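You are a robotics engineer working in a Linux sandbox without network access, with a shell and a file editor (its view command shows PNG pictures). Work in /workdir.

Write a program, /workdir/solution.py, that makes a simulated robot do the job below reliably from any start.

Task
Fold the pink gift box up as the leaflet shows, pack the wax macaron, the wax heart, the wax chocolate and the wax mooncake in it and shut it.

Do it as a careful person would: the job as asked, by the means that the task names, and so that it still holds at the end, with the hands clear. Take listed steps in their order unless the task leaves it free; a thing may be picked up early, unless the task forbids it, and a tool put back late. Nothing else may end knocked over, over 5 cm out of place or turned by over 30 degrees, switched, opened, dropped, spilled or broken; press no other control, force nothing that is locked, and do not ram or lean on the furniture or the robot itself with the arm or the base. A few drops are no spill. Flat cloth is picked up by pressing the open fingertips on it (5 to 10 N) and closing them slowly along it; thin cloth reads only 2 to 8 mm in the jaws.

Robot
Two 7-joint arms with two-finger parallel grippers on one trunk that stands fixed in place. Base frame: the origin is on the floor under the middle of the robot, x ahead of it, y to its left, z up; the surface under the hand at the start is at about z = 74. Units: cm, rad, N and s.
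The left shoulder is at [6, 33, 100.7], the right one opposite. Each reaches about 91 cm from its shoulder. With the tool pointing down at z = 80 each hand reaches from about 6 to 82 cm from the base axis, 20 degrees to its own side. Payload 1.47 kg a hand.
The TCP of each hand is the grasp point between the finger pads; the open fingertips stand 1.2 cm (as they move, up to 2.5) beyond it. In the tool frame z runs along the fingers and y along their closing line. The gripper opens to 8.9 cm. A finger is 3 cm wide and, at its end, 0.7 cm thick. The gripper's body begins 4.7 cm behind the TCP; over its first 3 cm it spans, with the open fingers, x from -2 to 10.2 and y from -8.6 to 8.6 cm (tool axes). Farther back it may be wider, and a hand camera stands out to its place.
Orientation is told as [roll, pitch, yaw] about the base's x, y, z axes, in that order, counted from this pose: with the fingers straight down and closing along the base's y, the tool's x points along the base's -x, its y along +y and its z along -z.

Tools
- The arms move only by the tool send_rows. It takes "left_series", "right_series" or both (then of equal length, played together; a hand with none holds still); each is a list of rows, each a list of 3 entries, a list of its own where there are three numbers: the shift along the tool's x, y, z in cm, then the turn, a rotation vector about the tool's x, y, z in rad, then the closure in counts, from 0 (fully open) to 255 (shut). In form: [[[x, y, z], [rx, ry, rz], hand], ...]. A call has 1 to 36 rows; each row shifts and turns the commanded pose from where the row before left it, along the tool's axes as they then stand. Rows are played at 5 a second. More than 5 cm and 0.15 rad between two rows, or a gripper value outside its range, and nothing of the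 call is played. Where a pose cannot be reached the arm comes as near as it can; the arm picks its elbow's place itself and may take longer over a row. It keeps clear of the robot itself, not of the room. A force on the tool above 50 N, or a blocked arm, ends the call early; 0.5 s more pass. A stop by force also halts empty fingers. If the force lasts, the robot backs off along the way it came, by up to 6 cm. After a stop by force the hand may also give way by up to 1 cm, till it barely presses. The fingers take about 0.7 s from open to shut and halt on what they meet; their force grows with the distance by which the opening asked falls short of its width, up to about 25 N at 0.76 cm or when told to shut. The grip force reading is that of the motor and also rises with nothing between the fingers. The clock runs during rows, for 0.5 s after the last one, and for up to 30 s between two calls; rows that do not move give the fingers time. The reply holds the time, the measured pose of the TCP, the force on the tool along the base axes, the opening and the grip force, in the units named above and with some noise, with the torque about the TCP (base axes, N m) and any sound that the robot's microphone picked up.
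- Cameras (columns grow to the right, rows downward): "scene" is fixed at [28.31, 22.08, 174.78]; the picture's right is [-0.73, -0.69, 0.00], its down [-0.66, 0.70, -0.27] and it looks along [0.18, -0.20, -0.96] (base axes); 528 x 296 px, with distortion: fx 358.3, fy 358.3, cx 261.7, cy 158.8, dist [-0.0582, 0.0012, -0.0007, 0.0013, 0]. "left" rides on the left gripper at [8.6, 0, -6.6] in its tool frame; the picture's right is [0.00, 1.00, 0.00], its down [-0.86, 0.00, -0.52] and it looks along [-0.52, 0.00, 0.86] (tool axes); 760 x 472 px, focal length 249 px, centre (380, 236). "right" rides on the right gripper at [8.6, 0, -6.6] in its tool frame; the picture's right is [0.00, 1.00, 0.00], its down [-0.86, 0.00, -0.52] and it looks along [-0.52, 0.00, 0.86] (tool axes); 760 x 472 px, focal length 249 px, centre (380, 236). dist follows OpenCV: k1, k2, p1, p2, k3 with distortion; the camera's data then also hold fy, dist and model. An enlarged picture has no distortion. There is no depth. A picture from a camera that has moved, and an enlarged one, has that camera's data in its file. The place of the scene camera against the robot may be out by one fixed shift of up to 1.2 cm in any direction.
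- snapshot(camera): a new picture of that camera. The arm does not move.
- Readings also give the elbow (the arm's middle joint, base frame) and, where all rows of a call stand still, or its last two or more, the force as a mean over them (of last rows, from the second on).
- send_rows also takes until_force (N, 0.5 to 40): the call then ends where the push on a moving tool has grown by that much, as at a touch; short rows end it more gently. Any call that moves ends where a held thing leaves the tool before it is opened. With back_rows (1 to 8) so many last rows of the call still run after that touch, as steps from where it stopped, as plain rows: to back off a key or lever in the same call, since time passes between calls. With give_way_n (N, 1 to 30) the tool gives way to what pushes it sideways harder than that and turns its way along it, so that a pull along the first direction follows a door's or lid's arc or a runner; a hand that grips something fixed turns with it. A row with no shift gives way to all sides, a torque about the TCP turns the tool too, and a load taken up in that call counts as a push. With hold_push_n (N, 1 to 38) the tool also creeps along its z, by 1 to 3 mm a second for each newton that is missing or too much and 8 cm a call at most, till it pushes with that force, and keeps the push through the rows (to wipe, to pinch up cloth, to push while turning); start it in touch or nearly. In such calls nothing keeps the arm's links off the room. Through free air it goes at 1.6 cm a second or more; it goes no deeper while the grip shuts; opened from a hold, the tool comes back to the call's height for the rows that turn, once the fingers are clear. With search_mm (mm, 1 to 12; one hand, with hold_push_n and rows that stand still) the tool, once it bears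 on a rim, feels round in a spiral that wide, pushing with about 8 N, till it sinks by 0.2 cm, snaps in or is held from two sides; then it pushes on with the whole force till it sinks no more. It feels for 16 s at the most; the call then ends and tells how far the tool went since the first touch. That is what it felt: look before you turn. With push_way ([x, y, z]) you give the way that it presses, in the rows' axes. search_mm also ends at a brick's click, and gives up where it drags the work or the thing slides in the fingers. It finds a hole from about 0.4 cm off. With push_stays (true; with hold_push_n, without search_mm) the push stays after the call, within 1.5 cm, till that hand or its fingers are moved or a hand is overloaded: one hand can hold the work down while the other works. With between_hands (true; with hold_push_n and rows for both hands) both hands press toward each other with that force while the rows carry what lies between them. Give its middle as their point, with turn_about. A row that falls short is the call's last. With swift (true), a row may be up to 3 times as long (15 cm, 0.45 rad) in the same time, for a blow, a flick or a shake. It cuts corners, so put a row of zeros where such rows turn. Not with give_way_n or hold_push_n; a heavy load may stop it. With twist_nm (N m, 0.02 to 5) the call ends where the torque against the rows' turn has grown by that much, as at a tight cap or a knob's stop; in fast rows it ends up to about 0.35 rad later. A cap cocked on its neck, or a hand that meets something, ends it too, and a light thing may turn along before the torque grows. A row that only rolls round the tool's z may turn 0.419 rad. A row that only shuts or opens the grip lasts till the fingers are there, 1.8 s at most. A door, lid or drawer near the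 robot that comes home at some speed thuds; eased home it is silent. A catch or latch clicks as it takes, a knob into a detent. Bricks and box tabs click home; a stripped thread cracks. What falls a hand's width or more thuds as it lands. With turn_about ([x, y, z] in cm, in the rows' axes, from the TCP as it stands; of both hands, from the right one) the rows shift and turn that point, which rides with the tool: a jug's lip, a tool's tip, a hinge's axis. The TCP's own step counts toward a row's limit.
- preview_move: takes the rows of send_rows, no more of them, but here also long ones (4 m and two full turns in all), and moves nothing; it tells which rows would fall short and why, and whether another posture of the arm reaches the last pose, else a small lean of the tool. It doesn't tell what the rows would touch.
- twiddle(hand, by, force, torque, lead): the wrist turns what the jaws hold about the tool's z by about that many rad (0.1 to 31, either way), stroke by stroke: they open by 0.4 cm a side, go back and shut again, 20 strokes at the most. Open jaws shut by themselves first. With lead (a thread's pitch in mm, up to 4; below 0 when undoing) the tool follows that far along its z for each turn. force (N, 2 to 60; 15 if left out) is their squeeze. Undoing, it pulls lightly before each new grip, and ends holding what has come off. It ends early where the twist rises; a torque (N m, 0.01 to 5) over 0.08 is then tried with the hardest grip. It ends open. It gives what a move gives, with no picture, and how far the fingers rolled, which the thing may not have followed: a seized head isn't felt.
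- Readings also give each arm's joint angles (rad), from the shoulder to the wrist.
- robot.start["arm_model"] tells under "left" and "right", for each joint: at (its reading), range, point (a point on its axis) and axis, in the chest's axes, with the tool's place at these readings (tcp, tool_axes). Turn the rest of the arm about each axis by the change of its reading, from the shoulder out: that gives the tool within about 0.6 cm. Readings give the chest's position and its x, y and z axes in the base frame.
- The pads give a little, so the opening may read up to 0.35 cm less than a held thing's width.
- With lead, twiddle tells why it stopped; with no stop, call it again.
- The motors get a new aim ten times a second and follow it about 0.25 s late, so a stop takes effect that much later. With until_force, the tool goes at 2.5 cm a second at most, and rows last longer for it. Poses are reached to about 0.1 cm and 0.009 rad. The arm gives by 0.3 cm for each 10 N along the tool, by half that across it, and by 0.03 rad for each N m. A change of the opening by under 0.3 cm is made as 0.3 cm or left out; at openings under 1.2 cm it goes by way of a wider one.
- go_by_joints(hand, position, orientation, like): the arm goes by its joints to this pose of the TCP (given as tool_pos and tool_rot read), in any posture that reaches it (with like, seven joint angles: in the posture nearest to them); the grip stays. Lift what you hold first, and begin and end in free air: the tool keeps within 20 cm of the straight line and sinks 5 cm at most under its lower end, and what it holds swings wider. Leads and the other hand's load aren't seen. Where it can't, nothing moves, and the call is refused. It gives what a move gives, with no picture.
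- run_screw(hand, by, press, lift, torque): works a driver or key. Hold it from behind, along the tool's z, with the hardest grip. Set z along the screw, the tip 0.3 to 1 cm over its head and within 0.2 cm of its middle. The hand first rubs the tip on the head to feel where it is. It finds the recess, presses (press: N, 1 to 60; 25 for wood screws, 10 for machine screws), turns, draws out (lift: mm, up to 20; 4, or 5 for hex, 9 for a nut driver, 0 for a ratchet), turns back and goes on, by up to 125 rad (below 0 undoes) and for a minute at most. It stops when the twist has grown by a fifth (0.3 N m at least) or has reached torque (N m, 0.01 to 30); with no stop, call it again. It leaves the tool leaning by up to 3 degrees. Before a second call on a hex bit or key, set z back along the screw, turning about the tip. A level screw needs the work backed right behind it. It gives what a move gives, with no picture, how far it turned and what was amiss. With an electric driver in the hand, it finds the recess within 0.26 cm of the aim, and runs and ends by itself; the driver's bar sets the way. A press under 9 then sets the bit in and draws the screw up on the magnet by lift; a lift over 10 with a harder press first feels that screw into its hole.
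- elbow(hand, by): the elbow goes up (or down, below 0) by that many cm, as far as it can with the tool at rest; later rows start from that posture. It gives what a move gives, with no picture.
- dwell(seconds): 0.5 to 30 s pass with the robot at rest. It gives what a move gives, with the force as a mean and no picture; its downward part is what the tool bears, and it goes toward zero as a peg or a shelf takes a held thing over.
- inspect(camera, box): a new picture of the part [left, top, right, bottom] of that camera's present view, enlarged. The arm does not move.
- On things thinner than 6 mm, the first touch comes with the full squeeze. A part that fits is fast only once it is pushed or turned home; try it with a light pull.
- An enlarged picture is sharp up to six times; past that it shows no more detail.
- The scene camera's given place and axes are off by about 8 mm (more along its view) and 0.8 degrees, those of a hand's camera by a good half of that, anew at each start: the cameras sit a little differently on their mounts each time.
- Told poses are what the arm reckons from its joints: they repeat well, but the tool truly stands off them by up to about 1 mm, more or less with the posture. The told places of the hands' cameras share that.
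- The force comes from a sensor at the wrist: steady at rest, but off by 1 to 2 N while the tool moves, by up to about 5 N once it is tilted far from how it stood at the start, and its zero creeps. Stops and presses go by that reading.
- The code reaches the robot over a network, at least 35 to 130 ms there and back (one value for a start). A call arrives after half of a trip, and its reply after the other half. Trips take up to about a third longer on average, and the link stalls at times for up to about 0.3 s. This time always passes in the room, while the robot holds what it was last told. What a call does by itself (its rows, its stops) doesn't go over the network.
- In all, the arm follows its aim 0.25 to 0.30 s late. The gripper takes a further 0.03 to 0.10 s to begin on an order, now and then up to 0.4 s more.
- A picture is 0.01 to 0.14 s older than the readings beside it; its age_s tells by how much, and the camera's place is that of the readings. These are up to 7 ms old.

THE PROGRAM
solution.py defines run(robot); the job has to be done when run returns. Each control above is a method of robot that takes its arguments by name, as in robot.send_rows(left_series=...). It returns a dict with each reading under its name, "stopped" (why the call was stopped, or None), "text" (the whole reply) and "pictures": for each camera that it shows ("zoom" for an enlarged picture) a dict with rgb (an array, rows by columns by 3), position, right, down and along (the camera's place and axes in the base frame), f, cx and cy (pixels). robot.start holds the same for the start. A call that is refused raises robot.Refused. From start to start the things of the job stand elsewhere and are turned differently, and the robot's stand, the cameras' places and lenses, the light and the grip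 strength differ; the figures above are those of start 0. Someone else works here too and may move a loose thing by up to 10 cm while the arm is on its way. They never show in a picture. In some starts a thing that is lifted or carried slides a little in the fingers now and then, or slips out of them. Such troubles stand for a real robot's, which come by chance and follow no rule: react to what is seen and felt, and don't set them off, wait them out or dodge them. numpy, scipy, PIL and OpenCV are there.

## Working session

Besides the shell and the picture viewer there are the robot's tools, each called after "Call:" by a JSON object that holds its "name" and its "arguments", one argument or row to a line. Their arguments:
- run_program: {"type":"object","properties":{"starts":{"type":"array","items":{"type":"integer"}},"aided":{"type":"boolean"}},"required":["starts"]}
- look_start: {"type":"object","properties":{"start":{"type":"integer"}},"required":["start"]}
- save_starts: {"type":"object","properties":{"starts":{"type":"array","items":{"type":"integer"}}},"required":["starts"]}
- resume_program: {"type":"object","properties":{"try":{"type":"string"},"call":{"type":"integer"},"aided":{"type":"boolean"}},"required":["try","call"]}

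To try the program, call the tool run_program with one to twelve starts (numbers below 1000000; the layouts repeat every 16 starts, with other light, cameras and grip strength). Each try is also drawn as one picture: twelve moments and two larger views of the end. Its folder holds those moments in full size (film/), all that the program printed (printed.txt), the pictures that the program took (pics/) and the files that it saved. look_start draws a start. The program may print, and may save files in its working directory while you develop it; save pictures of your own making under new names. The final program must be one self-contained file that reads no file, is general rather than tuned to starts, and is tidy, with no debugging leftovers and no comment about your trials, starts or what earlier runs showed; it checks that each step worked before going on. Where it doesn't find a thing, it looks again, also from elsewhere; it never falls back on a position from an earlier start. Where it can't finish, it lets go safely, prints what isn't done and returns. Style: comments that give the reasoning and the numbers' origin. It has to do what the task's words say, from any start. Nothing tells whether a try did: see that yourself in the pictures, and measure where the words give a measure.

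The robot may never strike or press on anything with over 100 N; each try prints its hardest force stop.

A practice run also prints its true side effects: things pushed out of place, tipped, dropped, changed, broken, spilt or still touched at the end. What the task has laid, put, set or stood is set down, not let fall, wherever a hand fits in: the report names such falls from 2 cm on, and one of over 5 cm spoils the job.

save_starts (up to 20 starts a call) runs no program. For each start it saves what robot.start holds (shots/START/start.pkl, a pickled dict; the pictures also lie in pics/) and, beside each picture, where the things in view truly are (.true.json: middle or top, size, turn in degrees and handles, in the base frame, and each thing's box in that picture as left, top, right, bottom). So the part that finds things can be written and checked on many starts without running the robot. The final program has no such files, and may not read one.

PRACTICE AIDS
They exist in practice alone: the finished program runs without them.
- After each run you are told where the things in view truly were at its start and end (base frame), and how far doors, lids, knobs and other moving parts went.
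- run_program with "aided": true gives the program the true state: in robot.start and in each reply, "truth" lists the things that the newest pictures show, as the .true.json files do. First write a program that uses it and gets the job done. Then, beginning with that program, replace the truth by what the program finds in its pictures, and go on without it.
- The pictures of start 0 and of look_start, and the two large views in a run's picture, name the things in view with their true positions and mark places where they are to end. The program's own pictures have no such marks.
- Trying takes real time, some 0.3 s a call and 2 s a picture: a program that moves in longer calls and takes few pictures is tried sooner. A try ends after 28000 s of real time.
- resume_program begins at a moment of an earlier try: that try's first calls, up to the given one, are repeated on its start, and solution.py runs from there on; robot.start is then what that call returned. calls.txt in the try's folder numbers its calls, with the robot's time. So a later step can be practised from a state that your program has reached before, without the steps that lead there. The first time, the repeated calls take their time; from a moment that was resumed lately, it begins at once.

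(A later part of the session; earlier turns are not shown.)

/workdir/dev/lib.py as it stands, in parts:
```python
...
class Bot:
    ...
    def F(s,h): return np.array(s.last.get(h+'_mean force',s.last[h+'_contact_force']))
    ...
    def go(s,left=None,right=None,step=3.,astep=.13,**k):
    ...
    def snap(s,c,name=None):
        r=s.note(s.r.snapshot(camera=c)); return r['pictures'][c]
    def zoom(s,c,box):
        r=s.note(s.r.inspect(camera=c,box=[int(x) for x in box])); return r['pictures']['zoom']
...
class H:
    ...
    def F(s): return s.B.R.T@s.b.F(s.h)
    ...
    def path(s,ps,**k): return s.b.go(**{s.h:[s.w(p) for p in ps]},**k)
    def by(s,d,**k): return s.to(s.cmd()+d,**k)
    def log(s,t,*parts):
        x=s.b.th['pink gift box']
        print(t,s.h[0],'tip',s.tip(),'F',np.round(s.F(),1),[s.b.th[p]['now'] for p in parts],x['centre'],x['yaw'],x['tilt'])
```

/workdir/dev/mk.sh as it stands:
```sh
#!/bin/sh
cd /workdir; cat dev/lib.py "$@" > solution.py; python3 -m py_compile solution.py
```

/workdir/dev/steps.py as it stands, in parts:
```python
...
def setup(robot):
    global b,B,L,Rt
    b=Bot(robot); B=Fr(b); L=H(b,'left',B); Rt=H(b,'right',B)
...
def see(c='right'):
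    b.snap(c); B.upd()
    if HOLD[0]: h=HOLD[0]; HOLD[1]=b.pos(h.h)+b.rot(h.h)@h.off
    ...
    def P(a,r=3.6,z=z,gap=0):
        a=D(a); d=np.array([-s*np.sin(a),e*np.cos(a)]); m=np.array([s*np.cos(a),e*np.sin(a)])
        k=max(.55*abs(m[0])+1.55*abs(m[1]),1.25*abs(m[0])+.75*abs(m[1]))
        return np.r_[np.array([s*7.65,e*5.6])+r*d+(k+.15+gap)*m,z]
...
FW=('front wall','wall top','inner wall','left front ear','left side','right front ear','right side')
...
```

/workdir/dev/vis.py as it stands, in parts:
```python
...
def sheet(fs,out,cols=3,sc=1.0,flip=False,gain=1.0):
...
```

```bash
cd /workdir; cat dev/steps.py; cat dev/e09.py; cat dev/e07.py; cat dev/vis.py
```

```text
Z=np.array([0,0,1.])
def setup(robot):
    global b,B,L,Rt
    b=Bot(robot); B=Fr(b); L=H(b,'left',B); Rt=H(b,'right',B)
def tilt(du,dv): return [np.tan(D(-du)),np.tan(D(-dv)),-1]
def still(h,n=3): return b.go(**{h.h:[(None,None,None)]*n})
def hold(h,p,R,g=255,press=1.2,lean=(0,0,0)):
    h.off=np.array([0,0,tipz(g)])
    h.to([p[0],p[1],p[2]+1.6],R,g); h.to([p[0],p[1],p[2]-1],step=.25,until_force=3); t0=h.tip()
    h.by([0,0,-press/2]); 
    for i in range(2):
        d=h.tip()-t0; F=h.F(); h.by(np.r_[(F[:2]+np.array(lean[:2])*i)/20,-press/2*(1-i)])
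    h.log('hold'); HOLD[:]=h,b.pos(h.h)+b.rot(h.h)@h.off
def wid(g): return 8.89*(1-g/255)
def gof(w): return 255*(1-w/8.89)
def finger(h,R,n,g):
    """drive the hand by the pad corner of the finger on the side n"""
    h.off=np.array([0,np.sign((B.R.T@R[:,1])@n)*wid(g)/2,tipz(g)])
HOLD=[None,None]
def track():
    h=HOLD[0]; p=b.pos(h.h)+b.rot(h.h)@h.off; B.o=B.o+np.r_[(p-HOLD[1])[:2],0]; HOLD[1]=p
def see(c='right'):
    b.snap(c); B.upd()
    if HOLD[0]: h=HOLD[0]; HOLD[1]=b.pos(h.h)+b.rot(h.h)@h.off
def poke(h,o,n,x,length,name,N=10,top=40,more=()):
    o=np.array([o[0],o[1],0.]); n=np.array([n[0],n[1],0.])
    R=B.look(tilt(*5*n[:2]),x); finger(h,R,n,128)
    P=lambda r,a,dz=0.: o+n*(r*np.cos(D(a)))+Z*(r*np.sin(D(a))+dz)
    h.to(P(length+.6,0,2.5),R,128); F0=h.F(); h.to(P(length+.6,0,-.2),step=.5)
    h.to(P(length-.6,0,-.2),step=.25); ready=False; best=0
    for i in range(30):
        track(); F=h.F()-F0; t=h.tip()-o; a=np.arctan2(t@Z,t@n); er=n*np.cos(a)+Z*np.sin(a); et=Z*np.cos(a)-n*np.sin(a)
        if ready and F@er<1.5: print('slipped'); break
        best=np.degrees(a)
        if best>top: break
        miss=N-F@er
        if ready: step=min(.5,length*(.07 if best<20 else .1))
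        else:
            step=.05*np.clip(F[2]-2,-2,4); ready=miss<1.5 and F[2]<4
        h.by(et*step-er*np.clip(miss/15,-.2,.35))
    h.log('poke %d n%d %.1f'%(best,i,F@er),name,*more)
    R=B.look(tilt(*15*n[:2]),x)
    b.go(**{h.h:[h.w(P(length+.1,best*.9,.1)),h.w(P(length+.7,best*.7,.3)),h.w(P(length+.7,0,1),R),h.w(P(length+.4,0,.3),R)]},step=.7); track(); h.log('free',name,*more)
    touched=False
    for i in range(30):
        F=h.F()-F0; t=h.tip()-o; f=F@n
        if t@n<length*.45 or (touched and f<.7): break
        touched|=f>2
        if not touched and t@n<length*.7: break
        k=length/4
        h.by(Z*(.28*k if touched else 0)-n*(np.clip((.65*N-f)/15+.12*k*touched,0,.5*k))); track()
        h.log('  drag',name,*more)
    return P
def fold_flat(h,o,n,x,length,name,last=168,N=10):
    P=poke(h,o,n,x,length,name,N); n=np.array([n[0],n[1],0.]); Q=lambda r,a,dz=0.: P(r,a,dz)+n*.55
    h.path([P(length,75,-.8),P(length,90,-.8),P(length,60,-.8),P(length+.3,35,-.3),P(length+.3,20,3)],step=.8); track(); h.log('free',name)
    h.off=np.array([0,0,2.43]); h.to(Q(length+.3,20,3),B.look(tilt(0,0),x),255); h.to(Q(length+.2,20,0))
    h.path([Q(length,a,-.7) for a in range(36,91,6)]+[Q(length-.7,a,.15+.15*abs(np.cos(D(a)))) for a in np.linspace(100,last,4)]); h.log('over',name)
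    return Q
def side(s,wait=15):
    nm='left side' if s<0 else 'right side'
    see()
    P=fold_flat(Rt,[s*7.65,1],[s,0],[0,1,0],3.95,nm,last=135)
    ears=(nm,nm.split()[0]+' front ear',nm.split()[0]+' back ear')
    for a in (142,149,156):
        Rt.to(P(3.25,a,.28)); Rt.log(a,*ears)
    b.note(b.r.dwell(seconds=wait))
    Rt.path([P(3.2,a,.2) for a in (140,125,110,95,85)]+[P(3.6,75,-.3),P(4.6,60,-.3),P(4.6,60,3)]); Rt.log('rest',*ears)
def ear(h,s,e,last=155,wait=0,z=.65):
    nm=('left' if s<0 else 'right')+(' back' if e>0 else ' front')+' ear'; sd=nm.split()[0]+' side'
    def P(a,r=3.6,z=z,gap=0):
        a=D(a); d=np.array([-s*np.sin(a),e*np.cos(a)]); m=np.array([s*np.cos(a),e*np.sin(a)])
        k=max(.55*abs(m[0])+1.55*abs(m[1]),1.25*abs(m[0])+.75*abs(m[1]))
        return np.r_[np.array([s*7.65,e*5.6])+r*d+(k+.15+gap)*m,z]
    h.to(P(0,z=7,gap=1.8)); see(h.h); h.to(P(0,gap=1.8))
    h.path([P(a) for a in range(0,91,10)]+[P(a) for a in np.linspace(100,last,5)]); h.log('over',nm,sd)
    if wait: b.note(b.r.dwell(seconds=wait))
    h.path([P(a) for a in np.linspace(last,55,8)]+[P(55,gap=.5),P(55,gap=.5,z=7)]); h.log('rest',nm,sd)
def slide(x,y):
    h=Rt; R=B.look(tilt(0,0),[1,0,0]); h.off=np.array([0,0,tipz(0)])
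    b.joints('right',B(0,0,12),R); h.to([0,0,1.5],R,0); h.to([0,0,-.5],step=.25,until_force=3); h.by([0,0,-.4])
    p=b.p['right'].copy(); p[:2]=x,y; b.mv('right',p,R0,step=1); h.by([0,0,8]); see(); h.log('slid'); h.off=np.array([0,0,2.43])
def sides():
    Rh=B.look(tilt(0,-33),[0,-1,0]); Rr=B.look(tilt(0,0),[0,1,0])
    b.joints('right',B(-8,9,20),Rr); b.joints('left',B(2,-5,14),Rh)
    b.go(left=[(None,None,255)],right=[(None,None,255)])
    hold(L,[0,-1,1.1],Rh,press=1.4)
    for s in(-1,1):
        Rt.to([s*13,3,10])
        side(s)
        ear(Rt,s,1)
        Rt.to([0,12,12])
    L.by([0,0,3]); L.to([0,-14,12],B.look(tilt(0,0),[0,-1,0]))
    hold(Rt,[0,2.5,1.1],B.look(tilt(0,36),[0,1,0]),press=1.3)
    for s in(-1,1):
        ear(L,s,-1)
        L.to([0,-14,12])
    b.snap('left'); b.ang(); b.snap('right'); b.ang()
FW=('front wall','wall top','inner wall','left front ear','left side','right front ear','right side')
def front_up():
    h=L; x=[-1,0,0]; h.to([0,-14,10],B.look(tilt(0,0),x)); see('left')
    P=poke(h,[0,-5.9],[0,-1],x,8.3,'front wall',N=6.5,top=41,more=FW[1:3]); track()
    h.path([P(8.3,a,-.9) for a in range(68,91,4)]); h.log(90,*FW)
def inner(th,r=3.0):
    a=D(th); k=min(1,th/90); b2=D(90*k)
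    return np.array([0,-5.9+.7*np.sin(b2),4.05+.7*np.cos(b2)])+r*np.array([0,np.sin(a),np.cos(a)])+.15*np.array([0,-np.cos(a),np.sin(a)])
def nudge(h,s,wait=3):
    nm='left side' if s<0 else 'right side'
    h.to([s*11,-2,8]); h.to([s*10.5,-2,3]); 
    for u in (8.3,8.05): h.to([s*u,-2,3],step=.5); h.log('nudge',nm)
    b.note(b.r.dwell(seconds=wait)); h.to([s*10.5,-2,3],step=.5); h.to([s*10.5,-2,8]); h.log('rest',nm)
def roll():
    h=L; n=np.array([0,1.,0]); Rf=lambda f:B.look(tilt(0,-f),[-1,0,0]); go=lambda ws,**k:b.go(left=ws,**k)
    t=h.cmd(); finger(h,Rf(15),-n,gof(2.8)); h.to(t,g=gof(2.8))
    for ths in((10,20,30),(40,50,60)):
        go([h.w(inner(th,2.9)) for th in ths]); h.log(ths[-1],*FW)
    go([h.w(inner(th,2.9)) for th in (45,30,15)]+[h.w([0,-8,7.3]),h.w([0,-13.5,7.3+3])]); h.log('back',*FW)
    w=5.0; finger(h,Rf(48),n,gof(w)); h.to([0,-11,8.5],Rf(48),gof(w)); h.to([0,-10,6.6]); h.to([0,-6,6.8],step=1)
    h.log('open',*FW); b.snap('left')
    for th in(30,45,60,75,90,105,120,135,150,165,180,184):
        c=inner(th,3.0-.3*max(0,th-120)/60); d=c-[0,-6.1,min(2.2,c[2])]; f=np.degrees(np.arctan2(d[2],d[1])); ww=np.linalg.norm(d)
        if th<=60: f=48; ww=w
        finger(h,Rf(f),n,gof(ww)); h.to(c,Rf(f),g=gof(ww)); h.log('%d w%.1f %.2f %.1f'%(th,ww,b.last['left_width'],b.last['left_finger_force']),*FW)
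        if th in(60,120): b.snap('left')
    b.snap('left')
def run(robot):
    setup(robot); HOLD[:]=Rt,b.pos('right')+b.rot('right')@Rt.off; see('left'); front_up(); roll(); b.snap('right')
def run(robot):
    setup(robot); slide(53,-4); sides(); front_up(); roll()
import cv2, json, numpy as np, glob, sys
def load(f):
    c=json.load(open(f.replace('.png','.json'))); c={k:(np.array(v) if isinstance(v,list) else v) for k,v in c.items()}; c['rgb']=cv2.imread(f)[:,:,::-1]; return c
def proj(c,P):
    d=np.asarray(P,float)-c['position']; z=d@c['along']
    return np.stack([c['cx']+c['f']*(d@c['right'])/z,c['cy']+c['f']*(d@c['down'])/z],-1)
def ortho(c,o,eu,ev,ur,vr,s):
    U,V=np.meshgrid(np.arange(ur[0],ur[1],1/s),np.arange(vr[0],vr[1],1/s))
    q=proj(c,np.array(o)+U[...,None]*eu+V[...,None]*ev).astype(np.float32)
    return cv2.remap(np.ascontiguousarray(c['rgb']),q[...,0],q[...,1],cv2.INTER_CUBIC)
def sheet(fs,out,cols=3,sc=1.0,flip=False,gain=1.0):
    ims=[]
    for f in fs:
        im=cv2.imread(f)
        if flip and 'scene' not in f: im=im[::-1,::-1]
        im=cv2.resize(im,(int(760*sc),int(472*sc)),interpolation=cv2.INTER_AREA); im=np.clip(im*gain,0,255).astype(np.uint8)
        cv2.putText(im,f.split('/')[-1][:-4],(4,16),0,0.55,(0,0,255),2); ims.append(im)
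    while len(ims)%cols: ims.append(ims[0]*0)
    cv2.imwrite(out,np.vstack([np.hstack(ims[i:i+cols]) for i in range(0,len(ims),cols)]))
if __name__=='__main__':
    d=sorted(glob.glob('/workdir/runs/%03d_*'%int(sys.argv[1])))[0]
    pat=sys.argv[2] if len(sys.argv)>2 else '*'
    fs=[f for p in pat.split(',') for f in sorted(glob.glob(d+'/pics/'+p+'.png')) if '/000_' not in f]
    fs=sorted(set(fs))
    cols=int(sys.argv[3]) if len(sys.argv)>3 else 3
    sheet(fs,'/workdir/view/a.png',cols,float(sys.argv[4]) if len(sys.argv)>4 else 0.7,gain=1.25)
```

```bash
cd /workdir; ls runs | tail -30; ls view; ls runs/001*/pics | head -40; cat runs/029_start2/printed.txt | tail -60
```

```text
002_start2
003_start2
004_start2
005_start2
006_start2
007_start2
008_start2
009_start2
010_start2
011_start2
012_start2
013_start2
014_start2
015_start2
016_start2
017_start2
018_start2
019_start2
020_start2
021_start2
022_start2
023_start2
024_start2
025_start2
026_start2
027_start2
028_start2
029_start2
a.png
all_left.png
all_right.png
all_scene.png
b.png
maps.png
poke 43 n14 7.1 l tip [ -0.02 -11.61   5.47] F [-0.2 -6.9  3.3] [28.4, 14.8, 13.2] [52.5, -4.5, 74.1] -180.0 0
free l tip [  0.01 -14.57   0.33] F [-0.1 -0.3  0. ] [7.0, -1.4, -1.1] [52.5, -4.5, 74.1] -180.0 0
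  drag l tip [  0.03 -14.32   0.36] F [-0.2 -0.3  0.1] [7.0, -1.4, -1.1] [52.5, -4.5, 74.1] -180.0 0
  drag l tip [  0.02 -14.02   0.37] F [ 0.1 -0.3 -0.1] [7.0, -1.4, -1.1] [52.5, -4.5, 74.1] -180.0 0
  drag l tip [  0.05 -13.88   0.32] F [ 0.8 -3.   0.4] [7.4, -1.4, -1.1] [52.5, -4.5, 74.1] -180.0 0
  drag l tip [  0.02 -13.75   0.86] F [ 1.2 -4.9  0.3] [10.5, -0.5, -0.8] [52.5, -4.5, 74.1] -180.0 0
  drag l tip [  0.02 -13.61   1.56] F [ 0.8 -5.9  0.7] [13.6, 1.4, 0.9] [52.5, -4.5, 74.1] -180.0 0
  drag l tip [  0.01 -13.45   2.1 ] F [ 1.1 -5.4  0.7] [16.1, 2.9, 2.3] [52.5, -4.5, 74.1] -180.0 0
  drag l tip [ -0.01 -13.21   2.69] F [ 1.6 -5.7  1.6] [19.1, 4.6, 3.7] [52.5, -4.5, 74.1] -180.0 0
  drag l tip [ -0.03 -12.97   3.24] F [ 0.8 -4.6  0.6] [21.9, 6.1, 5.1] [52.5, -4.5, 74.1] -180.0 0
  drag l tip [ -0.01 -12.67   3.81] F [-0.3 -3.6  0. ] [25.3, 7.4, 6.2] [52.5, -4.5, 74.1] -180.0 0
  drag l tip [ -0.01 -12.28   4.39] F [-0.2 -3.   0. ] [29.3, 8.4, 7.0] [52.5, -4.5, 74.1] -180.0 0
  drag l tip [  0.04 -11.83   4.98] F [-0.8 -1.8 -0.6] [34.3, 8.5, 7.0] [52.5, -4.5, 74.1] -180.0 0
  drag l tip [  0.05 -11.41   5.5 ] F [-0.3 -1.7 -1.1] [39.2, 8.4, 7.0] [52.5, -4.5, 74.1] -180.0 0
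  drag l tip [  0.06 -10.95   6.13] F [-0.1 -1.6 -0.9] [43.9, 8.1, 6.8] [52.5, -4.5, 74.1] -180.0 0
  drag l tip [  0.06 -10.52   6.65] F [ 0.  -1.3 -0.8] [48.5, 7.8, 6.6] [52.5, -4.5, 74.1] -180.0 0
  drag l tip [  0.03 -10.05   7.34] F [-0.1 -0.5  0. ] [19.6, 0.2, 0.4] [52.5, -4.5, 74.1] -180.0 0
90 l tip [ 0.01 -6.1   7.42] F [-0.2 -0.4  0.4] [19.6, 0.2, 0.4, 78.2, 82.6, 77.8, 82.7] [52.5, -4.5, 74.1] -180.0 0
30 l tip [ 0.01 -4.13  7.27] F [ 0.  -0.5  0. ] [19.6, 0.2, 0.4, 78.2, 82.6, 77.8, 82.7] [52.5, -4.5, 74.1] -180.0 0
60 l tip [-0.03 -2.77  6.02] F [-0.2 -0.4  0.4] [19.6, 0.2, 0.4, 78.2, 82.6, 77.8, 82.7] [52.5, -4.5, 74.1] -180.0 0
back l tip [  0.06 -13.4   10.33] F [-0.1 -0.4  0.1] [19.6, 0.2, 0.4, 78.2, 82.6, 77.8, 82.7] [52.5, -4.5, 74.1] -180.0 0
   >> stopped in row 5 (left hand): the force on the tool passed its limit at 50 N (the readings are from after the stop); the commanded pose is now the mea
open l tip [-0.58 -7.24  6.94] F [-0.5 -0.4  0.3] [10.9, 5.7, 13.8, 77.9, 82.5, 77.5, 82.7] [53.0, -6.8, 74.1] 179.0 0
30 w5.0 4.86 0.1 l tip [-0.09 -4.28  7.45] F [-0.3 -0.4  0.2] [10.4, 7.3, 15.6, 77.9, 82.5, 77.4, 82.7] [52.9, -9.0, 74.1] -180.0 0
45 w5.0 4.86 0.6 l tip [-0.06 -3.54  6.84] F [ 0.6 -2.7  1.3] [6.5, 7.1, 16.0, 77.8, 82.5, 77.4, 82.7] [53.0, -9.9, 74.1] -179.0 0
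60 w5.0 4.86 0.3 l tip [-0.1  -2.88  6.16] F [ 0.2 -2.5  1.1] [3.0, 5.8, 14.2, 77.8, 82.5, 77.4, 82.7] [53.0, -10.8, 74.1] -179.0 0
75 w4.8 4.86 0.1 l tip [-0.1  -2.48  5.26] F [ 0.  -0.4  0.5] [5.1, 4.2, 11.3, 77.8, 82.5, 77.4, 82.7] [53.0, -10.8, 74.1] -179.0 0
90 w4.4 4.37 0.1 l tip [-0.07 -2.26  4.21] F [-0.5 -0.4  0.6] [6.0, 4.1, 11.2, 77.8, 82.5, 77.4, 82.7] [53.0, -10.8, 74.1] -179.0 0
105 w4.0 4.07 0.0 l tip [-0.05 -2.32  3.44] F [-0.1 -0.5  0.7] [7.0, 4.0, 11.1, 77.8, 82.5, 77.4, 82.7] [53.0, -10.8, 74.1] -179.0 0
120 w3.6 3.57 0.0 l tip [-0.05 -2.63  2.7 ] F [-0.3 -0.2  0.7] [7.6, 4.0, 11.1, 77.8, 82.5, 77.4, 82.7] [53.0, -10.8, 74.1] -179.0 0
135 w3.1 3.04 0.0 l tip [-0.12 -3.09  2.19] F [ 0.2 -0.4  0.4] [8.1, 4.0, 11.1, 77.8, 82.5, 77.4, 82.7] [53.0, -10.8, 74.1] -179.0 0
150 w2.5 2.43 0.1 l tip [-0.07 -3.76  1.75] F [-0.1 -0.6  0.4] [4.7, 4.0, 11.1, 77.8, 82.5, 77.4, 82.7] [53.0, -10.8, 74.1] -179.0 0
165 w1.8 1.75 0.2 l tip [-0.11 -4.43  1.48] F [-0.8 -0.1  0.9] [3.1, 4.0, 11.1, 77.8, 82.5, 77.4, 82.7] [53.0, -10.8, 74.1] -179.0 0
180 w1.0 1.03 0.0 l tip [-0.07 -5.16  1.43] F [ 0.  -0.4  0.6] [2.7, 3.8, 10.9, 77.8, 82.5, 77.4, 82.7] [53.0, -10.8, 74.1] -179.0 0
184 w0.9 0.76 0.1 l tip [-0.07 -5.36  1.45] F [-0.2 -0.4  0.3] [3.1, 3.6, 10.6, 77.8, 82.5, 77.4, 82.7] [53.0, -10.8, 74.1] -179.0 0ls: cannot access 'runs/001*/pics': No such file or directory
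```

View /workdir/start0/pics/000_scene.png

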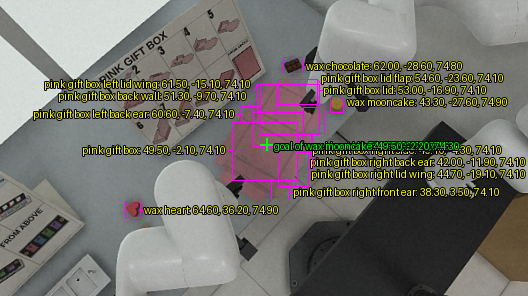

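```bash
cd /workdir; ls runs | head -5; ls runs/000*/pics runs/001*/ runs/002*/pics 2>/dev/null | head -80; ls pics | head
```

```text
002_start2
003_start2
004_start2
005_start2
006_start2
runs/002_start2/pics:
000_left.json
000_left.png
000_right.json
000_right.png
000_scene.json
000_scene.png
001_zoom.json
001_zoom.png
003_right.json
003_right.png
006_zoom.json
006_zoom.png
```

```bash
cd /workdir; ls -la . runs view start0 start0/pics | head -90; find . -name '*zoom*.png' | head -40
```

```text
.:
total 56
drwxr-xr-x  9 agent agent  4096 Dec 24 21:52 .
drwxr-xr-x 22 root  root   4096 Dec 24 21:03 ..
drwxr-xr-x  2 agent agent  4096 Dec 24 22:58 __pycache__
drwxr-xr-x  2 agent agent  4096 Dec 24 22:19 dev
drwxr-xr-x  2 agent agent  4096 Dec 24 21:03 pics
drwxr-xr-x 30 agent agent  4096 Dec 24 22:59 runs
drwxr-xr-x 18 agent agent  4096 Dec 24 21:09 shots
-rw-r--r--  1 agent agent 12612 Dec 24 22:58 solution.py
drwxr-xr-x  3 agent agent  4096 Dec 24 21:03 start0
drwxr-xr-x  2 agent agent  4096 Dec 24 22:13 view

runs:
total 120
drwxr-xr-x 30 agent agent 4096 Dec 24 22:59 .
drwxr-xr-x  9 agent agent 4096 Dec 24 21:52 ..
drwxr-xr-x  4 agent agent 4096 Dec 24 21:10 002_start2
drwxr-xr-x  4 agent agent 4096 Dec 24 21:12 003_start2
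drwxr-xr-x  4 agent agent 4096 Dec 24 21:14 004_start2
drwxr-xr-x  4 agent agent 4096 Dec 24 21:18 005_start2
drwxr-xr-x  4 agent agent 4096 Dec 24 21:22 006_start2
drwxr-xr-x  4 agent agent 4096 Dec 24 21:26 007_start2
drwxr-xr-x  4 agent agent 4096 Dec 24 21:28 008_start2
drwxr-xr-x  4 agent agent 4096 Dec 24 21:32 009_start2
drwxr-xr-x  4 agent agent 4096 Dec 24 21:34 010_start2
drwxr-xr-x  4 agent agent 4096 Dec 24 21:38 011_start2
drwxr-xr-x  4 agent agent 4096 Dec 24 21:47 012_start2
drwxr-xr-x  3 agent agent 4096 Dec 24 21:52 013_start2
drwxr-xr-x  4 agent agent 4096 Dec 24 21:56 014_start2
drwxr-xr-x  4 agent agent 4096 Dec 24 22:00 015_start2
drwxr-xr-x  4 agent agent 4096 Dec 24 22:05 016_start2
drwxr-xr-x  4 agent agent 4096 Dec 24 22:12 017_start2
drwxr-xr-x  4 agent agent 4096 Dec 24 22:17 018_start2
drwxr-xr-x  4 agent agent 4096 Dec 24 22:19 019_start2
drwxr-xr-x  4 agent agent 4096 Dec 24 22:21 020_start2
drwxr-xr-x  4 agent agent 4096 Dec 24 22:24 021_start2
drwxr-xr-x  4 agent agent 4096 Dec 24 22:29 022_start2
drwxr-xr-x  4 agent agent 4096 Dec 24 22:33 023_start2
drwxr-xr-x  4 agent agent 4096 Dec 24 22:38 024_start2
drwxr-xr-x  4 agent agent 4096 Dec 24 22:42 025_start2
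drwxr-xr-x  4 agent agent 4096 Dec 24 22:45 026_start2
drwxr-xr-x  4 agent agent 4096 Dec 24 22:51 027_start2
drwxr-xr-x  4 agent agent 4096 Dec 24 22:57 028_start2
drwxr-xr-x  4 agent agent 4096 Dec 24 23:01 029_start2

start0:
total 12
drwxr-xr-x 3 agent agent 4096 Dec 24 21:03 .
drwxr-xr-x 9 agent agent 4096 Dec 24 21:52 ..
drwxr-xr-x 2 agent agent 4096 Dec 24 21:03 pics

start0/pics:
total 1236
drwxr-xr-x 2 agent agent   4096 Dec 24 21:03 .
drwxr-xr-x 3 agent agent   4096 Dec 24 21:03 ..
-rw-r--r-- 1 agent agent    195 Jan  1  1970 000_left.json
-rw-r--r-- 1 agent agent 495983 Jan  1  1970 000_left.png
-rw-r--r-- 1 agent agent    195 Jan  1  1970 000_right.json
-rw-r--r-- 1 agent agent 485048 Jan  1  1970 000_right.png
-rw-r--r-- 1 agent agent    275 Jan  1  1970 000_scene.json
-rw-r--r-- 1 agent agent 255813 Jan  1  1970 000_scene.png

view:
total 15656
drwxr-xr-x 2 agent agent    4096 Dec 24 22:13 .
drwxr-xr-x 9 agent agent    4096 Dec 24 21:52 ..
-rw-r--r-- 1 agent agent  916095 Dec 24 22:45 a.png
-rw-r--r-- 1 agent agent 3848994 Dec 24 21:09 all_left.png
-rw-r--r-- 1 agent agent 3593835 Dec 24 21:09 all_right.png
-rw-r--r-- 1 agent agent 3767155 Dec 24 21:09 all_scene.png
-rw-r--r-- 1 agent agent 1417173 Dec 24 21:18 b.png
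-rw-r--r-- 1 agent agent 2473494 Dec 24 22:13 maps.png
./runs/003_start2/pics/004_zoom.png
./runs/003_start2/pics/008_zoom.png
./runs/003_start2/pics/005_zoom.png
./runs/003_start2/pics/007_zoom.png
./runs/003_start2/pics/009_zoom.png
./runs/003_start2/pics/006_zoom.png
./runs/003_start2/pics/013_zoom.png
./runs/002_start2/pics/001_zoom.png
./runs/002_start2/pics/006_zoom.png
./runs/004_start2/pics/005_zoom.png
./runs/004_start2/pics/010_zoom.png
./runs/005_start2/pics/021_zoom.png
./runs/005_start2/pics/008_zoom.png
./runs/005_start2/pics/012_zoom.png
./runs/005_start2/pics/030_zoom.png
./runs/005_start2/pics/017_zoom.png
./runs/005_start2/pics/026_zoom.png
```

View /workdir/runs/002_start2/pics/006_zoom.png

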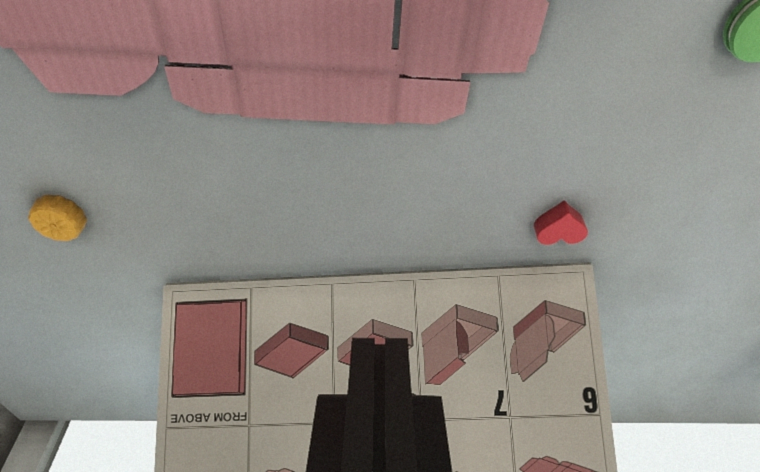

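```bash
cd /workdir; python3 - <<'E'
import sys; sys.path.insert(0,'dev')
from vis import *
import glob
sheet(sorted(glob.glob('runs/003_start2/pics/*zoom.png'))+sorted(glob.glob('runs/002_start2/pics/*zoom.png')),'view/a.png',3,0.8)
E
```

```text
(no output)
```

View /workdir/view/a.png

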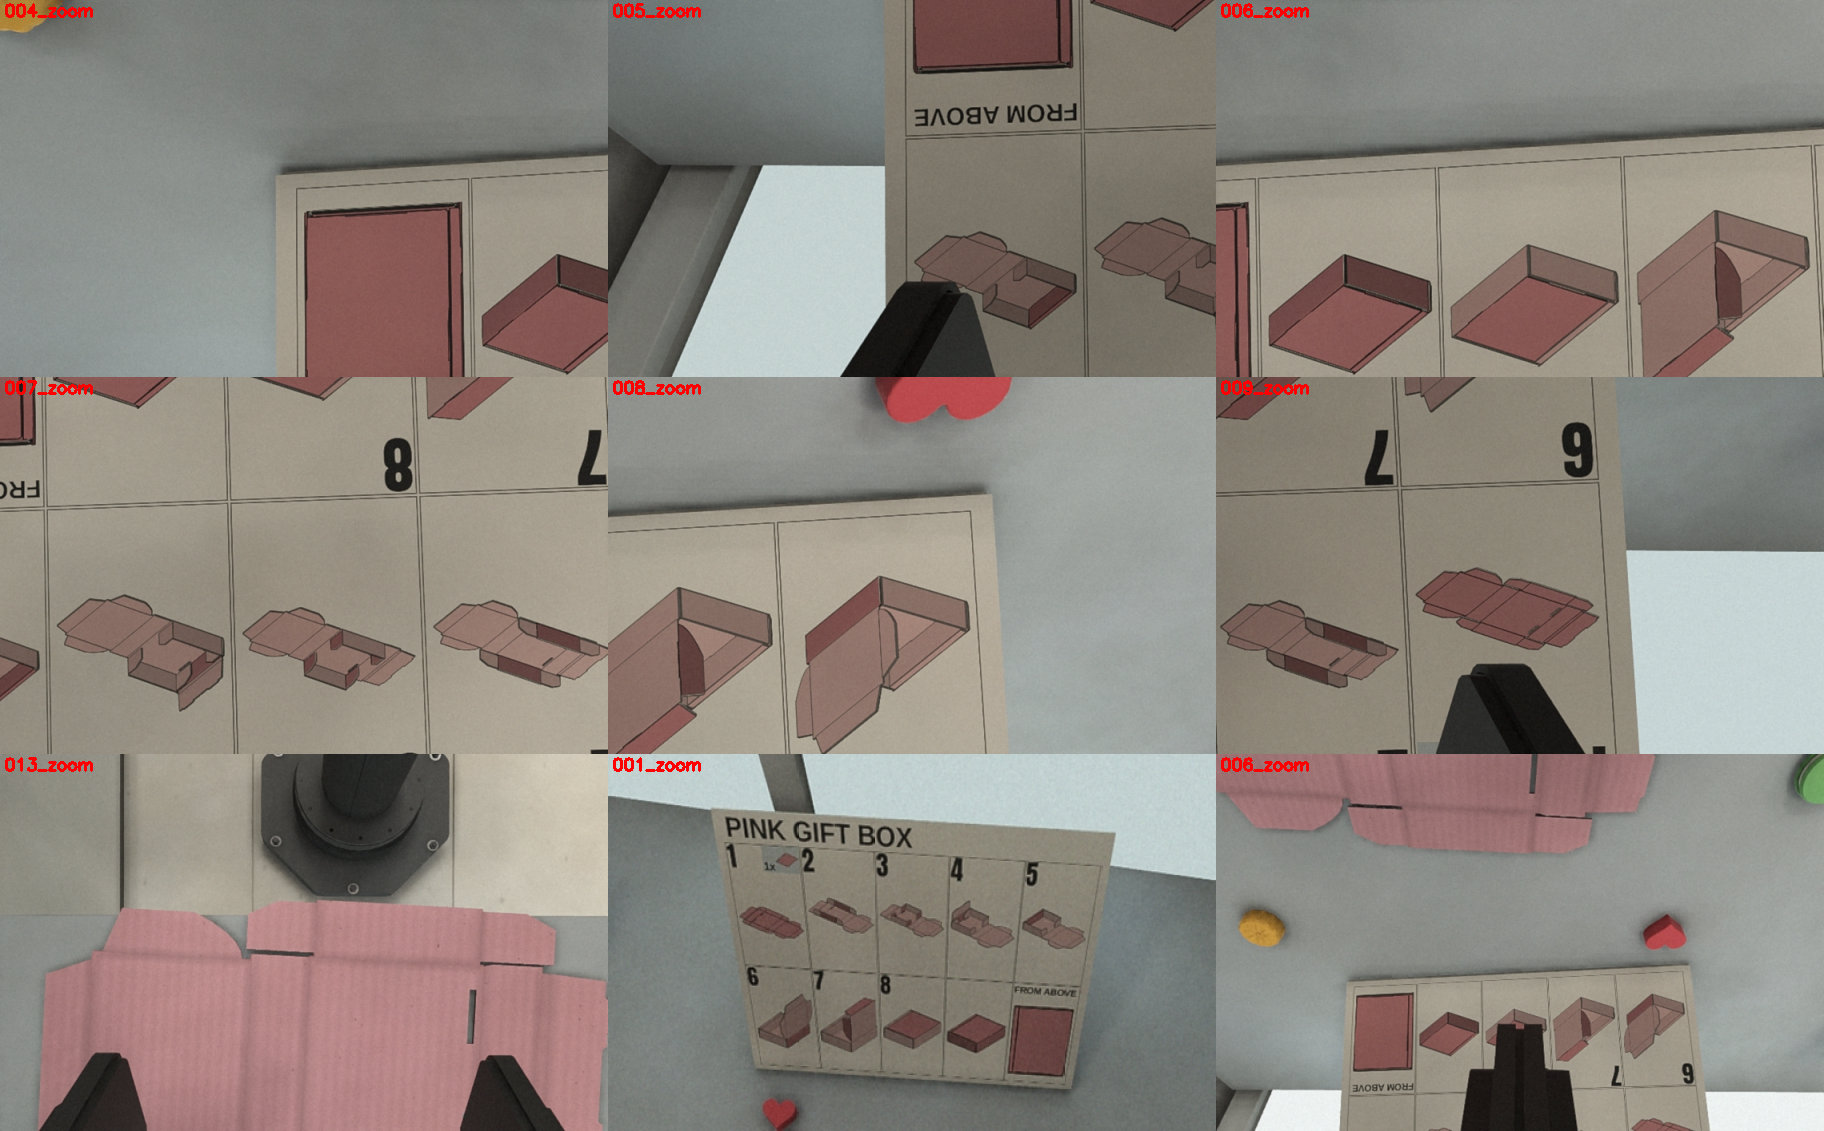

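```bash
cd /workdir; python3 - <<'E'
s=open('dev/steps.py').read()
s=s.replace("""        if t@n<length*.45 or (touched and f<.7): break""","""        if t@Z>length*.55-1.1 or (touched and f<.7): break""")
s=s.replace("""        h.log('  drag',name,*more)
    return P""","""    h.log('drag',name,*more)
    return P""")
s=s.replace("""    h.path([P(8.3,a,-.9) for a in range(68,91,4)]); h.log(90,*FW)""","""    for aa in ((38,42,46,50),(54,58,62,66),(70,74,78,82,86,90)):
        h.path([P(8.3,a,-1.)+[0,.25*min(1,(90-a)/30),0] for a in aa]); h.log(aa[-1],*FW)""")
open('dev/steps.py','w').write(s)
E
dev/mk.sh dev/steps.py dev/e09.py
```

```text
(no output)
```

Call:
{"name": "resume_program", "arguments": {
  "try": "028_start2",
  "call": 121,
  "aided": true
}}

```text
start 2: the program ran to its end; ended at 254 s after 58 calls; force stops 0; side effects: sweet box is still touched; sweet box front is still touched; sweet box inner is still touched; picture: runs/030_start2/film.png
truly, at the start (base frame, cm): pink gift box middle [48.9, -6.1, 74.1], turned 177.0 degrees; wax macaron middle [53.3, 21.7, 75.0], turned -23.0 degrees; pink gift box inside top [48.9, -6.3, 74.3], turned 177.0 degrees; wax heart middle [69.8, 13.6, 74.9], turned -86.0 degrees; wax chocolate middle [51.3, -37.0, 74.8], turned 177.0 degrees; wax mooncake middle [69.6, -29.9, 74.9], turned -21.0 degrees; core pin middle [47.0, 30.5, 77.3], turned -90.0 degrees; pink gift box inner wall middle [49.5, 6.3, 74.1], turned to 0.0 degrees (shut 90.0, open 0.0); pink gift box right lid wing middle [39.5, -21.1, 74.1], turned to 0.0 degrees (shut 90.0, open 0.0); pink gift box wall top middle [49.4, 4.1, 74.1], turned to -0.0 degrees (shut 90.0, open 0.0); pink gift box right front ear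 middle [39.7, 2.4, 74.1], turned to -0.0 degrees (shut 90.0, open 0.0); pink gift box lid middle [48.1, -21.3, 74.1], turned to -0.0 degrees (shut 90.0, open 0.0); pink gift box front wall middle [49.3, 1.8, 74.1], turned to -0.0 degrees (shut 90.0, open 0.0); core pin middle [47.0, 34.5, 77.3], turned -90.0 degrees; pink gift box lid flap middle [47.7, -28.2, 74.1], turned to 0.0 degrees (shut 90.0, open 0.0); pink gift box right back ear middle [38.9, -13.4, 74.1], turned to 0.0 degrees (shut 90.0, open 0.0)
truly, at the end (base frame, cm): pink gift box middle [52.5, -4.5, 74.1], turned -180.0 degrees; wax macaron middle [53.3, 21.7, 75.0], turned -23.0 degrees; pink gift box inside top [52.5, -4.7, 74.3], turned -180.0 degrees; wax heart middle [69.8, 13.6, 74.9], turned -86.0 degrees; wax chocolate middle [51.3, -37.0, 74.8], turned 177.0 degrees; wax mooncake middle [69.6, -29.9, 74.9], turned -21.0 degrees; pink gift box wall top middle [52.5, 1.1, 78.3], turned to 46.5 degrees (shut 90.0, open 0.0); pink gift box inner wall middle [52.5, 0.4, 76.7], turned to 118.8 degrees (shut 90.0, open 0.0); pink gift box front wall middle [52.5, 1.4, 76.1], turned to 89.8 degrees (shut 90.0, open 0.0); pink gift box back wall middle [52.6, -12.4, 74.1], turned to 0.3 degrees (shut 90.0, open 0.0); pink gift box left back ear middle [58.2, -10.5, 76.2], turned to 80.6 degrees (shut 90.0, open 0.0); pink gift box left front ear middle [57.9, 1.1, 76.3], turned to 89.5 degrees (shut 90.0, open 0.0); pink gift box right front ear middle [47.2, 1.0, 76.3], turned to 89.5 degrees (shut 90.0, open 0.0); pink gift box right back ear middle [47.0, -10.5, 76.2], turned to 79.1 degrees (shut 90.0, open 0.0); pink gift box left side middle [60.3, -4.5, 76.1], turned to 85.7 degrees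 (shut 90.0, open 0.0); pink gift box right side middle [44.8, -4.6, 76.1], turned to 85.7 degrees (shut 90.0, open 0.0)
truly, parts that move: pink gift box inner wall turns from 90 (shut) to 0 (open) degrees: 0 at the start, -1 to 118.8 on the way, 118.8 at the end; pink gift box right lid wing turns from 90 (shut) to 0 (open) degrees: 0 at the start, 0 to 0.1 on the way, 0.1 at the end; pink gift box wall top turns from 90 (shut) to 0 (open) degrees: -0 at the start, -1.4 to 53.3 on the way, 46.5 at the end; pink gift box right front ear turns from 90 (shut) to 0 (open) degrees: -0 at the start, -0 to 106.6 on the way, 89.5 at the end; pink gift box lid turns from 90 (shut) to 0 (open) degrees: -0 at the start, -0.2 to -0 on the way, -0.2 at the end; pink gift box front wall turns from 90 (shut) to 0 (open) degrees: -0 at the start, -0.1 to 92.6 on the way, 89.8 at the end; pink gift box lid flap turns from 90 (shut) to 0 (open) degrees: 0 at the start, 0 to 0 on the way, 0 at the end; pink gift box right back ear turns from 90 (shut) to 0 (open) degrees: 0 at the start, 0 to 79.2 on the way, 79.1 at the end
.2] [25.7, 7.4, 6.1] [52.5, -4.5, 74.1] -180.0 0
50 l tip [ -0.07 -11.12   5.45] F [ 0.6 -4.   0.9] [38.6, 10.5, 9.0, 79.0, 84.7, 79.0, 84.7] [52.5, -4.5, 74.1] -180.0 0
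66 l tip [-0.02 -9.07  6.6 ] F [-0.2 -2.8  0.9] [56.4, 9.8, 8.4, 82.2, 82.3, 82.2, 82.4] [52.5, -4.5, 74.1] -180.0 0
90 l tip [ 0.03 -5.83  7.34] F [-0.6 -1.7  1.2] [84.4, 7.6, 6.4, 88.3, 81.5, 88.3, 81.7] [52.5, -4.5, 74.1] -180.0 0
30 l tip [-0.06 -4.3   7.35] F [-0.2 -3.7  1.2] [92.0, 13.4, 10.5, 101.4, 81.2, 101.8, 81.4] [52.5, -4.5, 74.1] -180.0 0
60 l tip [-0.05 -2.79  6.21] F [ 1.2 -2.3  3.4] [92.6, 42.3, 12.7, 106.2, 81.0, 106.6, 81.3] [52.5, -4.5, 74.1] -180.0 0
back l tip [  0.03 -13.43  10.37] F [-0.1 -0.1  0.2] [48.8, 17.8, 1.4, 78.8, 80.9, 79.1, 81.3] [52.5, -4.5, 74.1] -180.0 0
open l tip [ 0.03 -5.88  6.88] F [-0.5 -1.5  0.5] [81.9, 23.3, 3.4, 87.5, 79.4, 87.5, 79.6] [52.5, -4.5, 74.1] -180.0 0
30 w5.0 4.98 0.4 l tip [ 0.04 -4.09  7.36] F [-0.8 -1.9  0.8] [91.2, 26.5, 4.6, 94.0, 79.4, 93.9, 79.7] [52.5, -4.5, 74.1] -180.0 0
45 w5.0 5.02 1.3 l tip [ 0.07 -3.31  6.77] F [-1.2 -1.9  2.3] [91.5, 36.6, 8.6, 96.4, 79.4, 96.3, 79.6] [52.5, -4.5, 74.1] -180.0 0
60 w5.0 5.02 0.4 l tip [ 0.05 -2.68  6.11] F [-0.5 -2.3  2.7] [92.3, 47.0, 11.3, 101.5, 79.3, 101.8, 79.5] [52.5, -4.5, 74.1] -180.0 0
75 w4.8 4.75 1.4 l tip [ 0.06 -2.29  5.34] F [ 1.4 -3.8  5.3] [92.6, 53.3, 19.5, 102.7, 79.6, 102.7, 79.6] [52.5, -4.5, 74.1] -180.0 0
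90 w4.4 4.45 1.3 l tip [ 0.08 -2.02  4.51] F [ 1.5 -2.6  6.7] [92.2, 48.7, 41.5, 100.9, 79.7, 101.0, 79.8] [52.5, -4.5, 74.1] -180.0 0
105 w4.0 4.22 2.4 l tip [ 0.07 -2.    3.87] F [ 2.8 -2.3  8.7] [91.7, 40.3, 62.7, 98.1, 79.9, 98.1, 79.9] [52.5, -4.5, 74.1] -180.0 0
120 w3.6 3.57 3.3 l tip [ 0.06 -2.39  3.11] F [ 3.  -3.2  9.1] [91.2, 34.0, 85.7, 94.2, 80.4, 94.3, 80.4] [52.5, -4.5, 74.1] -180.0 0
135 w3.1 3.04 4.0 l tip [ 0.03 -2.9   2.72] F [ 3.5 -4.6 12.2] [91.0, 34.4, 94.1, 93.4, 81.6, 93.4, 81.6] [52.5, -4.5, 74.1] -180.0 0
150 w2.5 2.70 8.7 l tip [-0.01 -3.38  2.41] F [ 4.9 -4.3 14.8] [90.9, 35.4, 101.2, 92.7, 82.5, 92.7, 82.5] [52.5, -4.5, 74.1] -180.0 0
165 w1.8 2.24 14.9 l tip [-0.05 -4.04  2.23] F [ 5.1 -3.7 16. ] [88.9, 38.2, 108.6, 89.5, 83.6, 89.5, 83.6] [52.5, -4.5, 74.1] -180.0 0
180 w1.0 1.79 26.5 l tip [-0.04 -4.55  2.04] F [ 2.9  0.1 11.6] [89.3, 42.2, 114.6, 89.4, 84.8, 89.4, 84.8] [52.5, -4.5, 74.1] -180.0 0
184 w0.9 1.52 19.2 l tip [-0.04 -4.79  1.96] F [1.2 0.8 8.5] [89.7, 45.9, 117.5, 89.5, 85.6, 89.5, 85.6] [52.5, -4.5, 74.1] -180.0 0
```

```bash
cd /workdir; python3 dev/vis.py 30 '*' 3 0.8; tail -n 30 runs/030_start2/calls.txt | cut -c1-150
```

```text
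150 225.3 s send_rows
151 226.1 s send_rows
152 226.8 s send_rows
153 228.2 s send_rows
154 229.5 s send_rows
155 231.3 s send_rows
156 232.6 s send_rows
157 233.7 s send_rows
158 234.9 s send_rows
159 236.8 s send_rows
160 238.4 s send_rows
161 239.1 s send_rows
162 240.7 s send_rows
163 240.8 s snapshot
164 242.3 s send_rows
165 243.0 s send_rows
166 243.8 s send_rows
167 243.8 s snapshot
168 244.8 s send_rows
169 245.8 s send_rows
170 246.7 s send_rows
171 247.7 s send_rows
172 247.7 s snapshot
173 249.2 s send_rows
174 250.6 s send_rows
175 251.8 s send_rows
176 253.1 s send_rows
177 253.8 s send_rows
178 253.9 s snapshot
179 253.9 s snapshot
```

View /workdir/view/a.png

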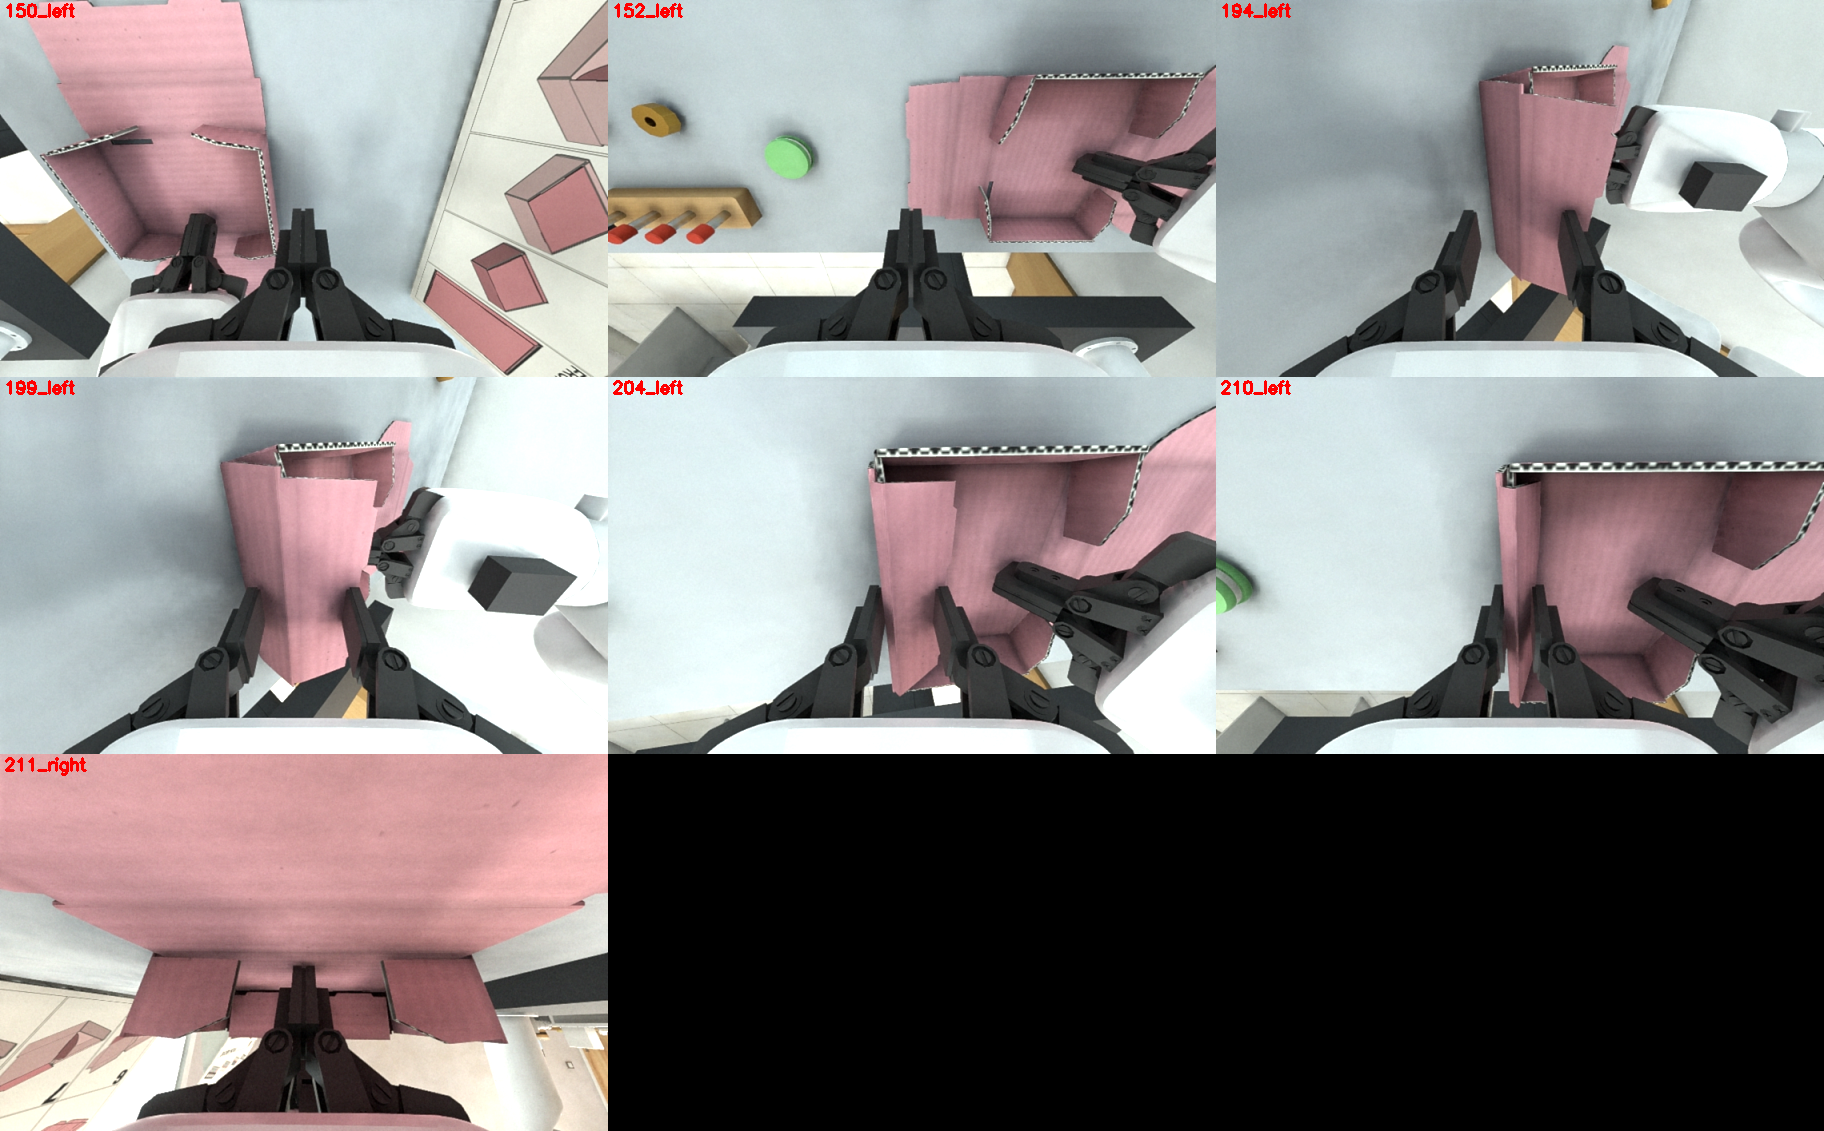

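```bash
cd /workdir; cat > dev/e10.py <<'E'
def run(robot):
    setup(robot); h=L; see('left'); h.off=np.array([0,0,2.43])
    lg=lambda t:h.log('%s w%.2f %.1f'%(t,b.last['left_width'],b.last['left_finger_force']),*FW)
    lg('s')
    b.go(left=[(None,None,255)]*3); lg('shut')
    for i in range(8):
        h.by([0,0,-.3]); lg(i)
        if h.F()[2]>36: break
    b.snap('left')
    h.by([0,0,.5]);lg('up')
    b.go(left=[(None,None,100)]*3); lg('open')
    h.by([0,0,6]);lg('up')
    b.snap('left')
E
dev/mk.sh dev/steps.py dev/e10.py
```

```text
(no output)
```

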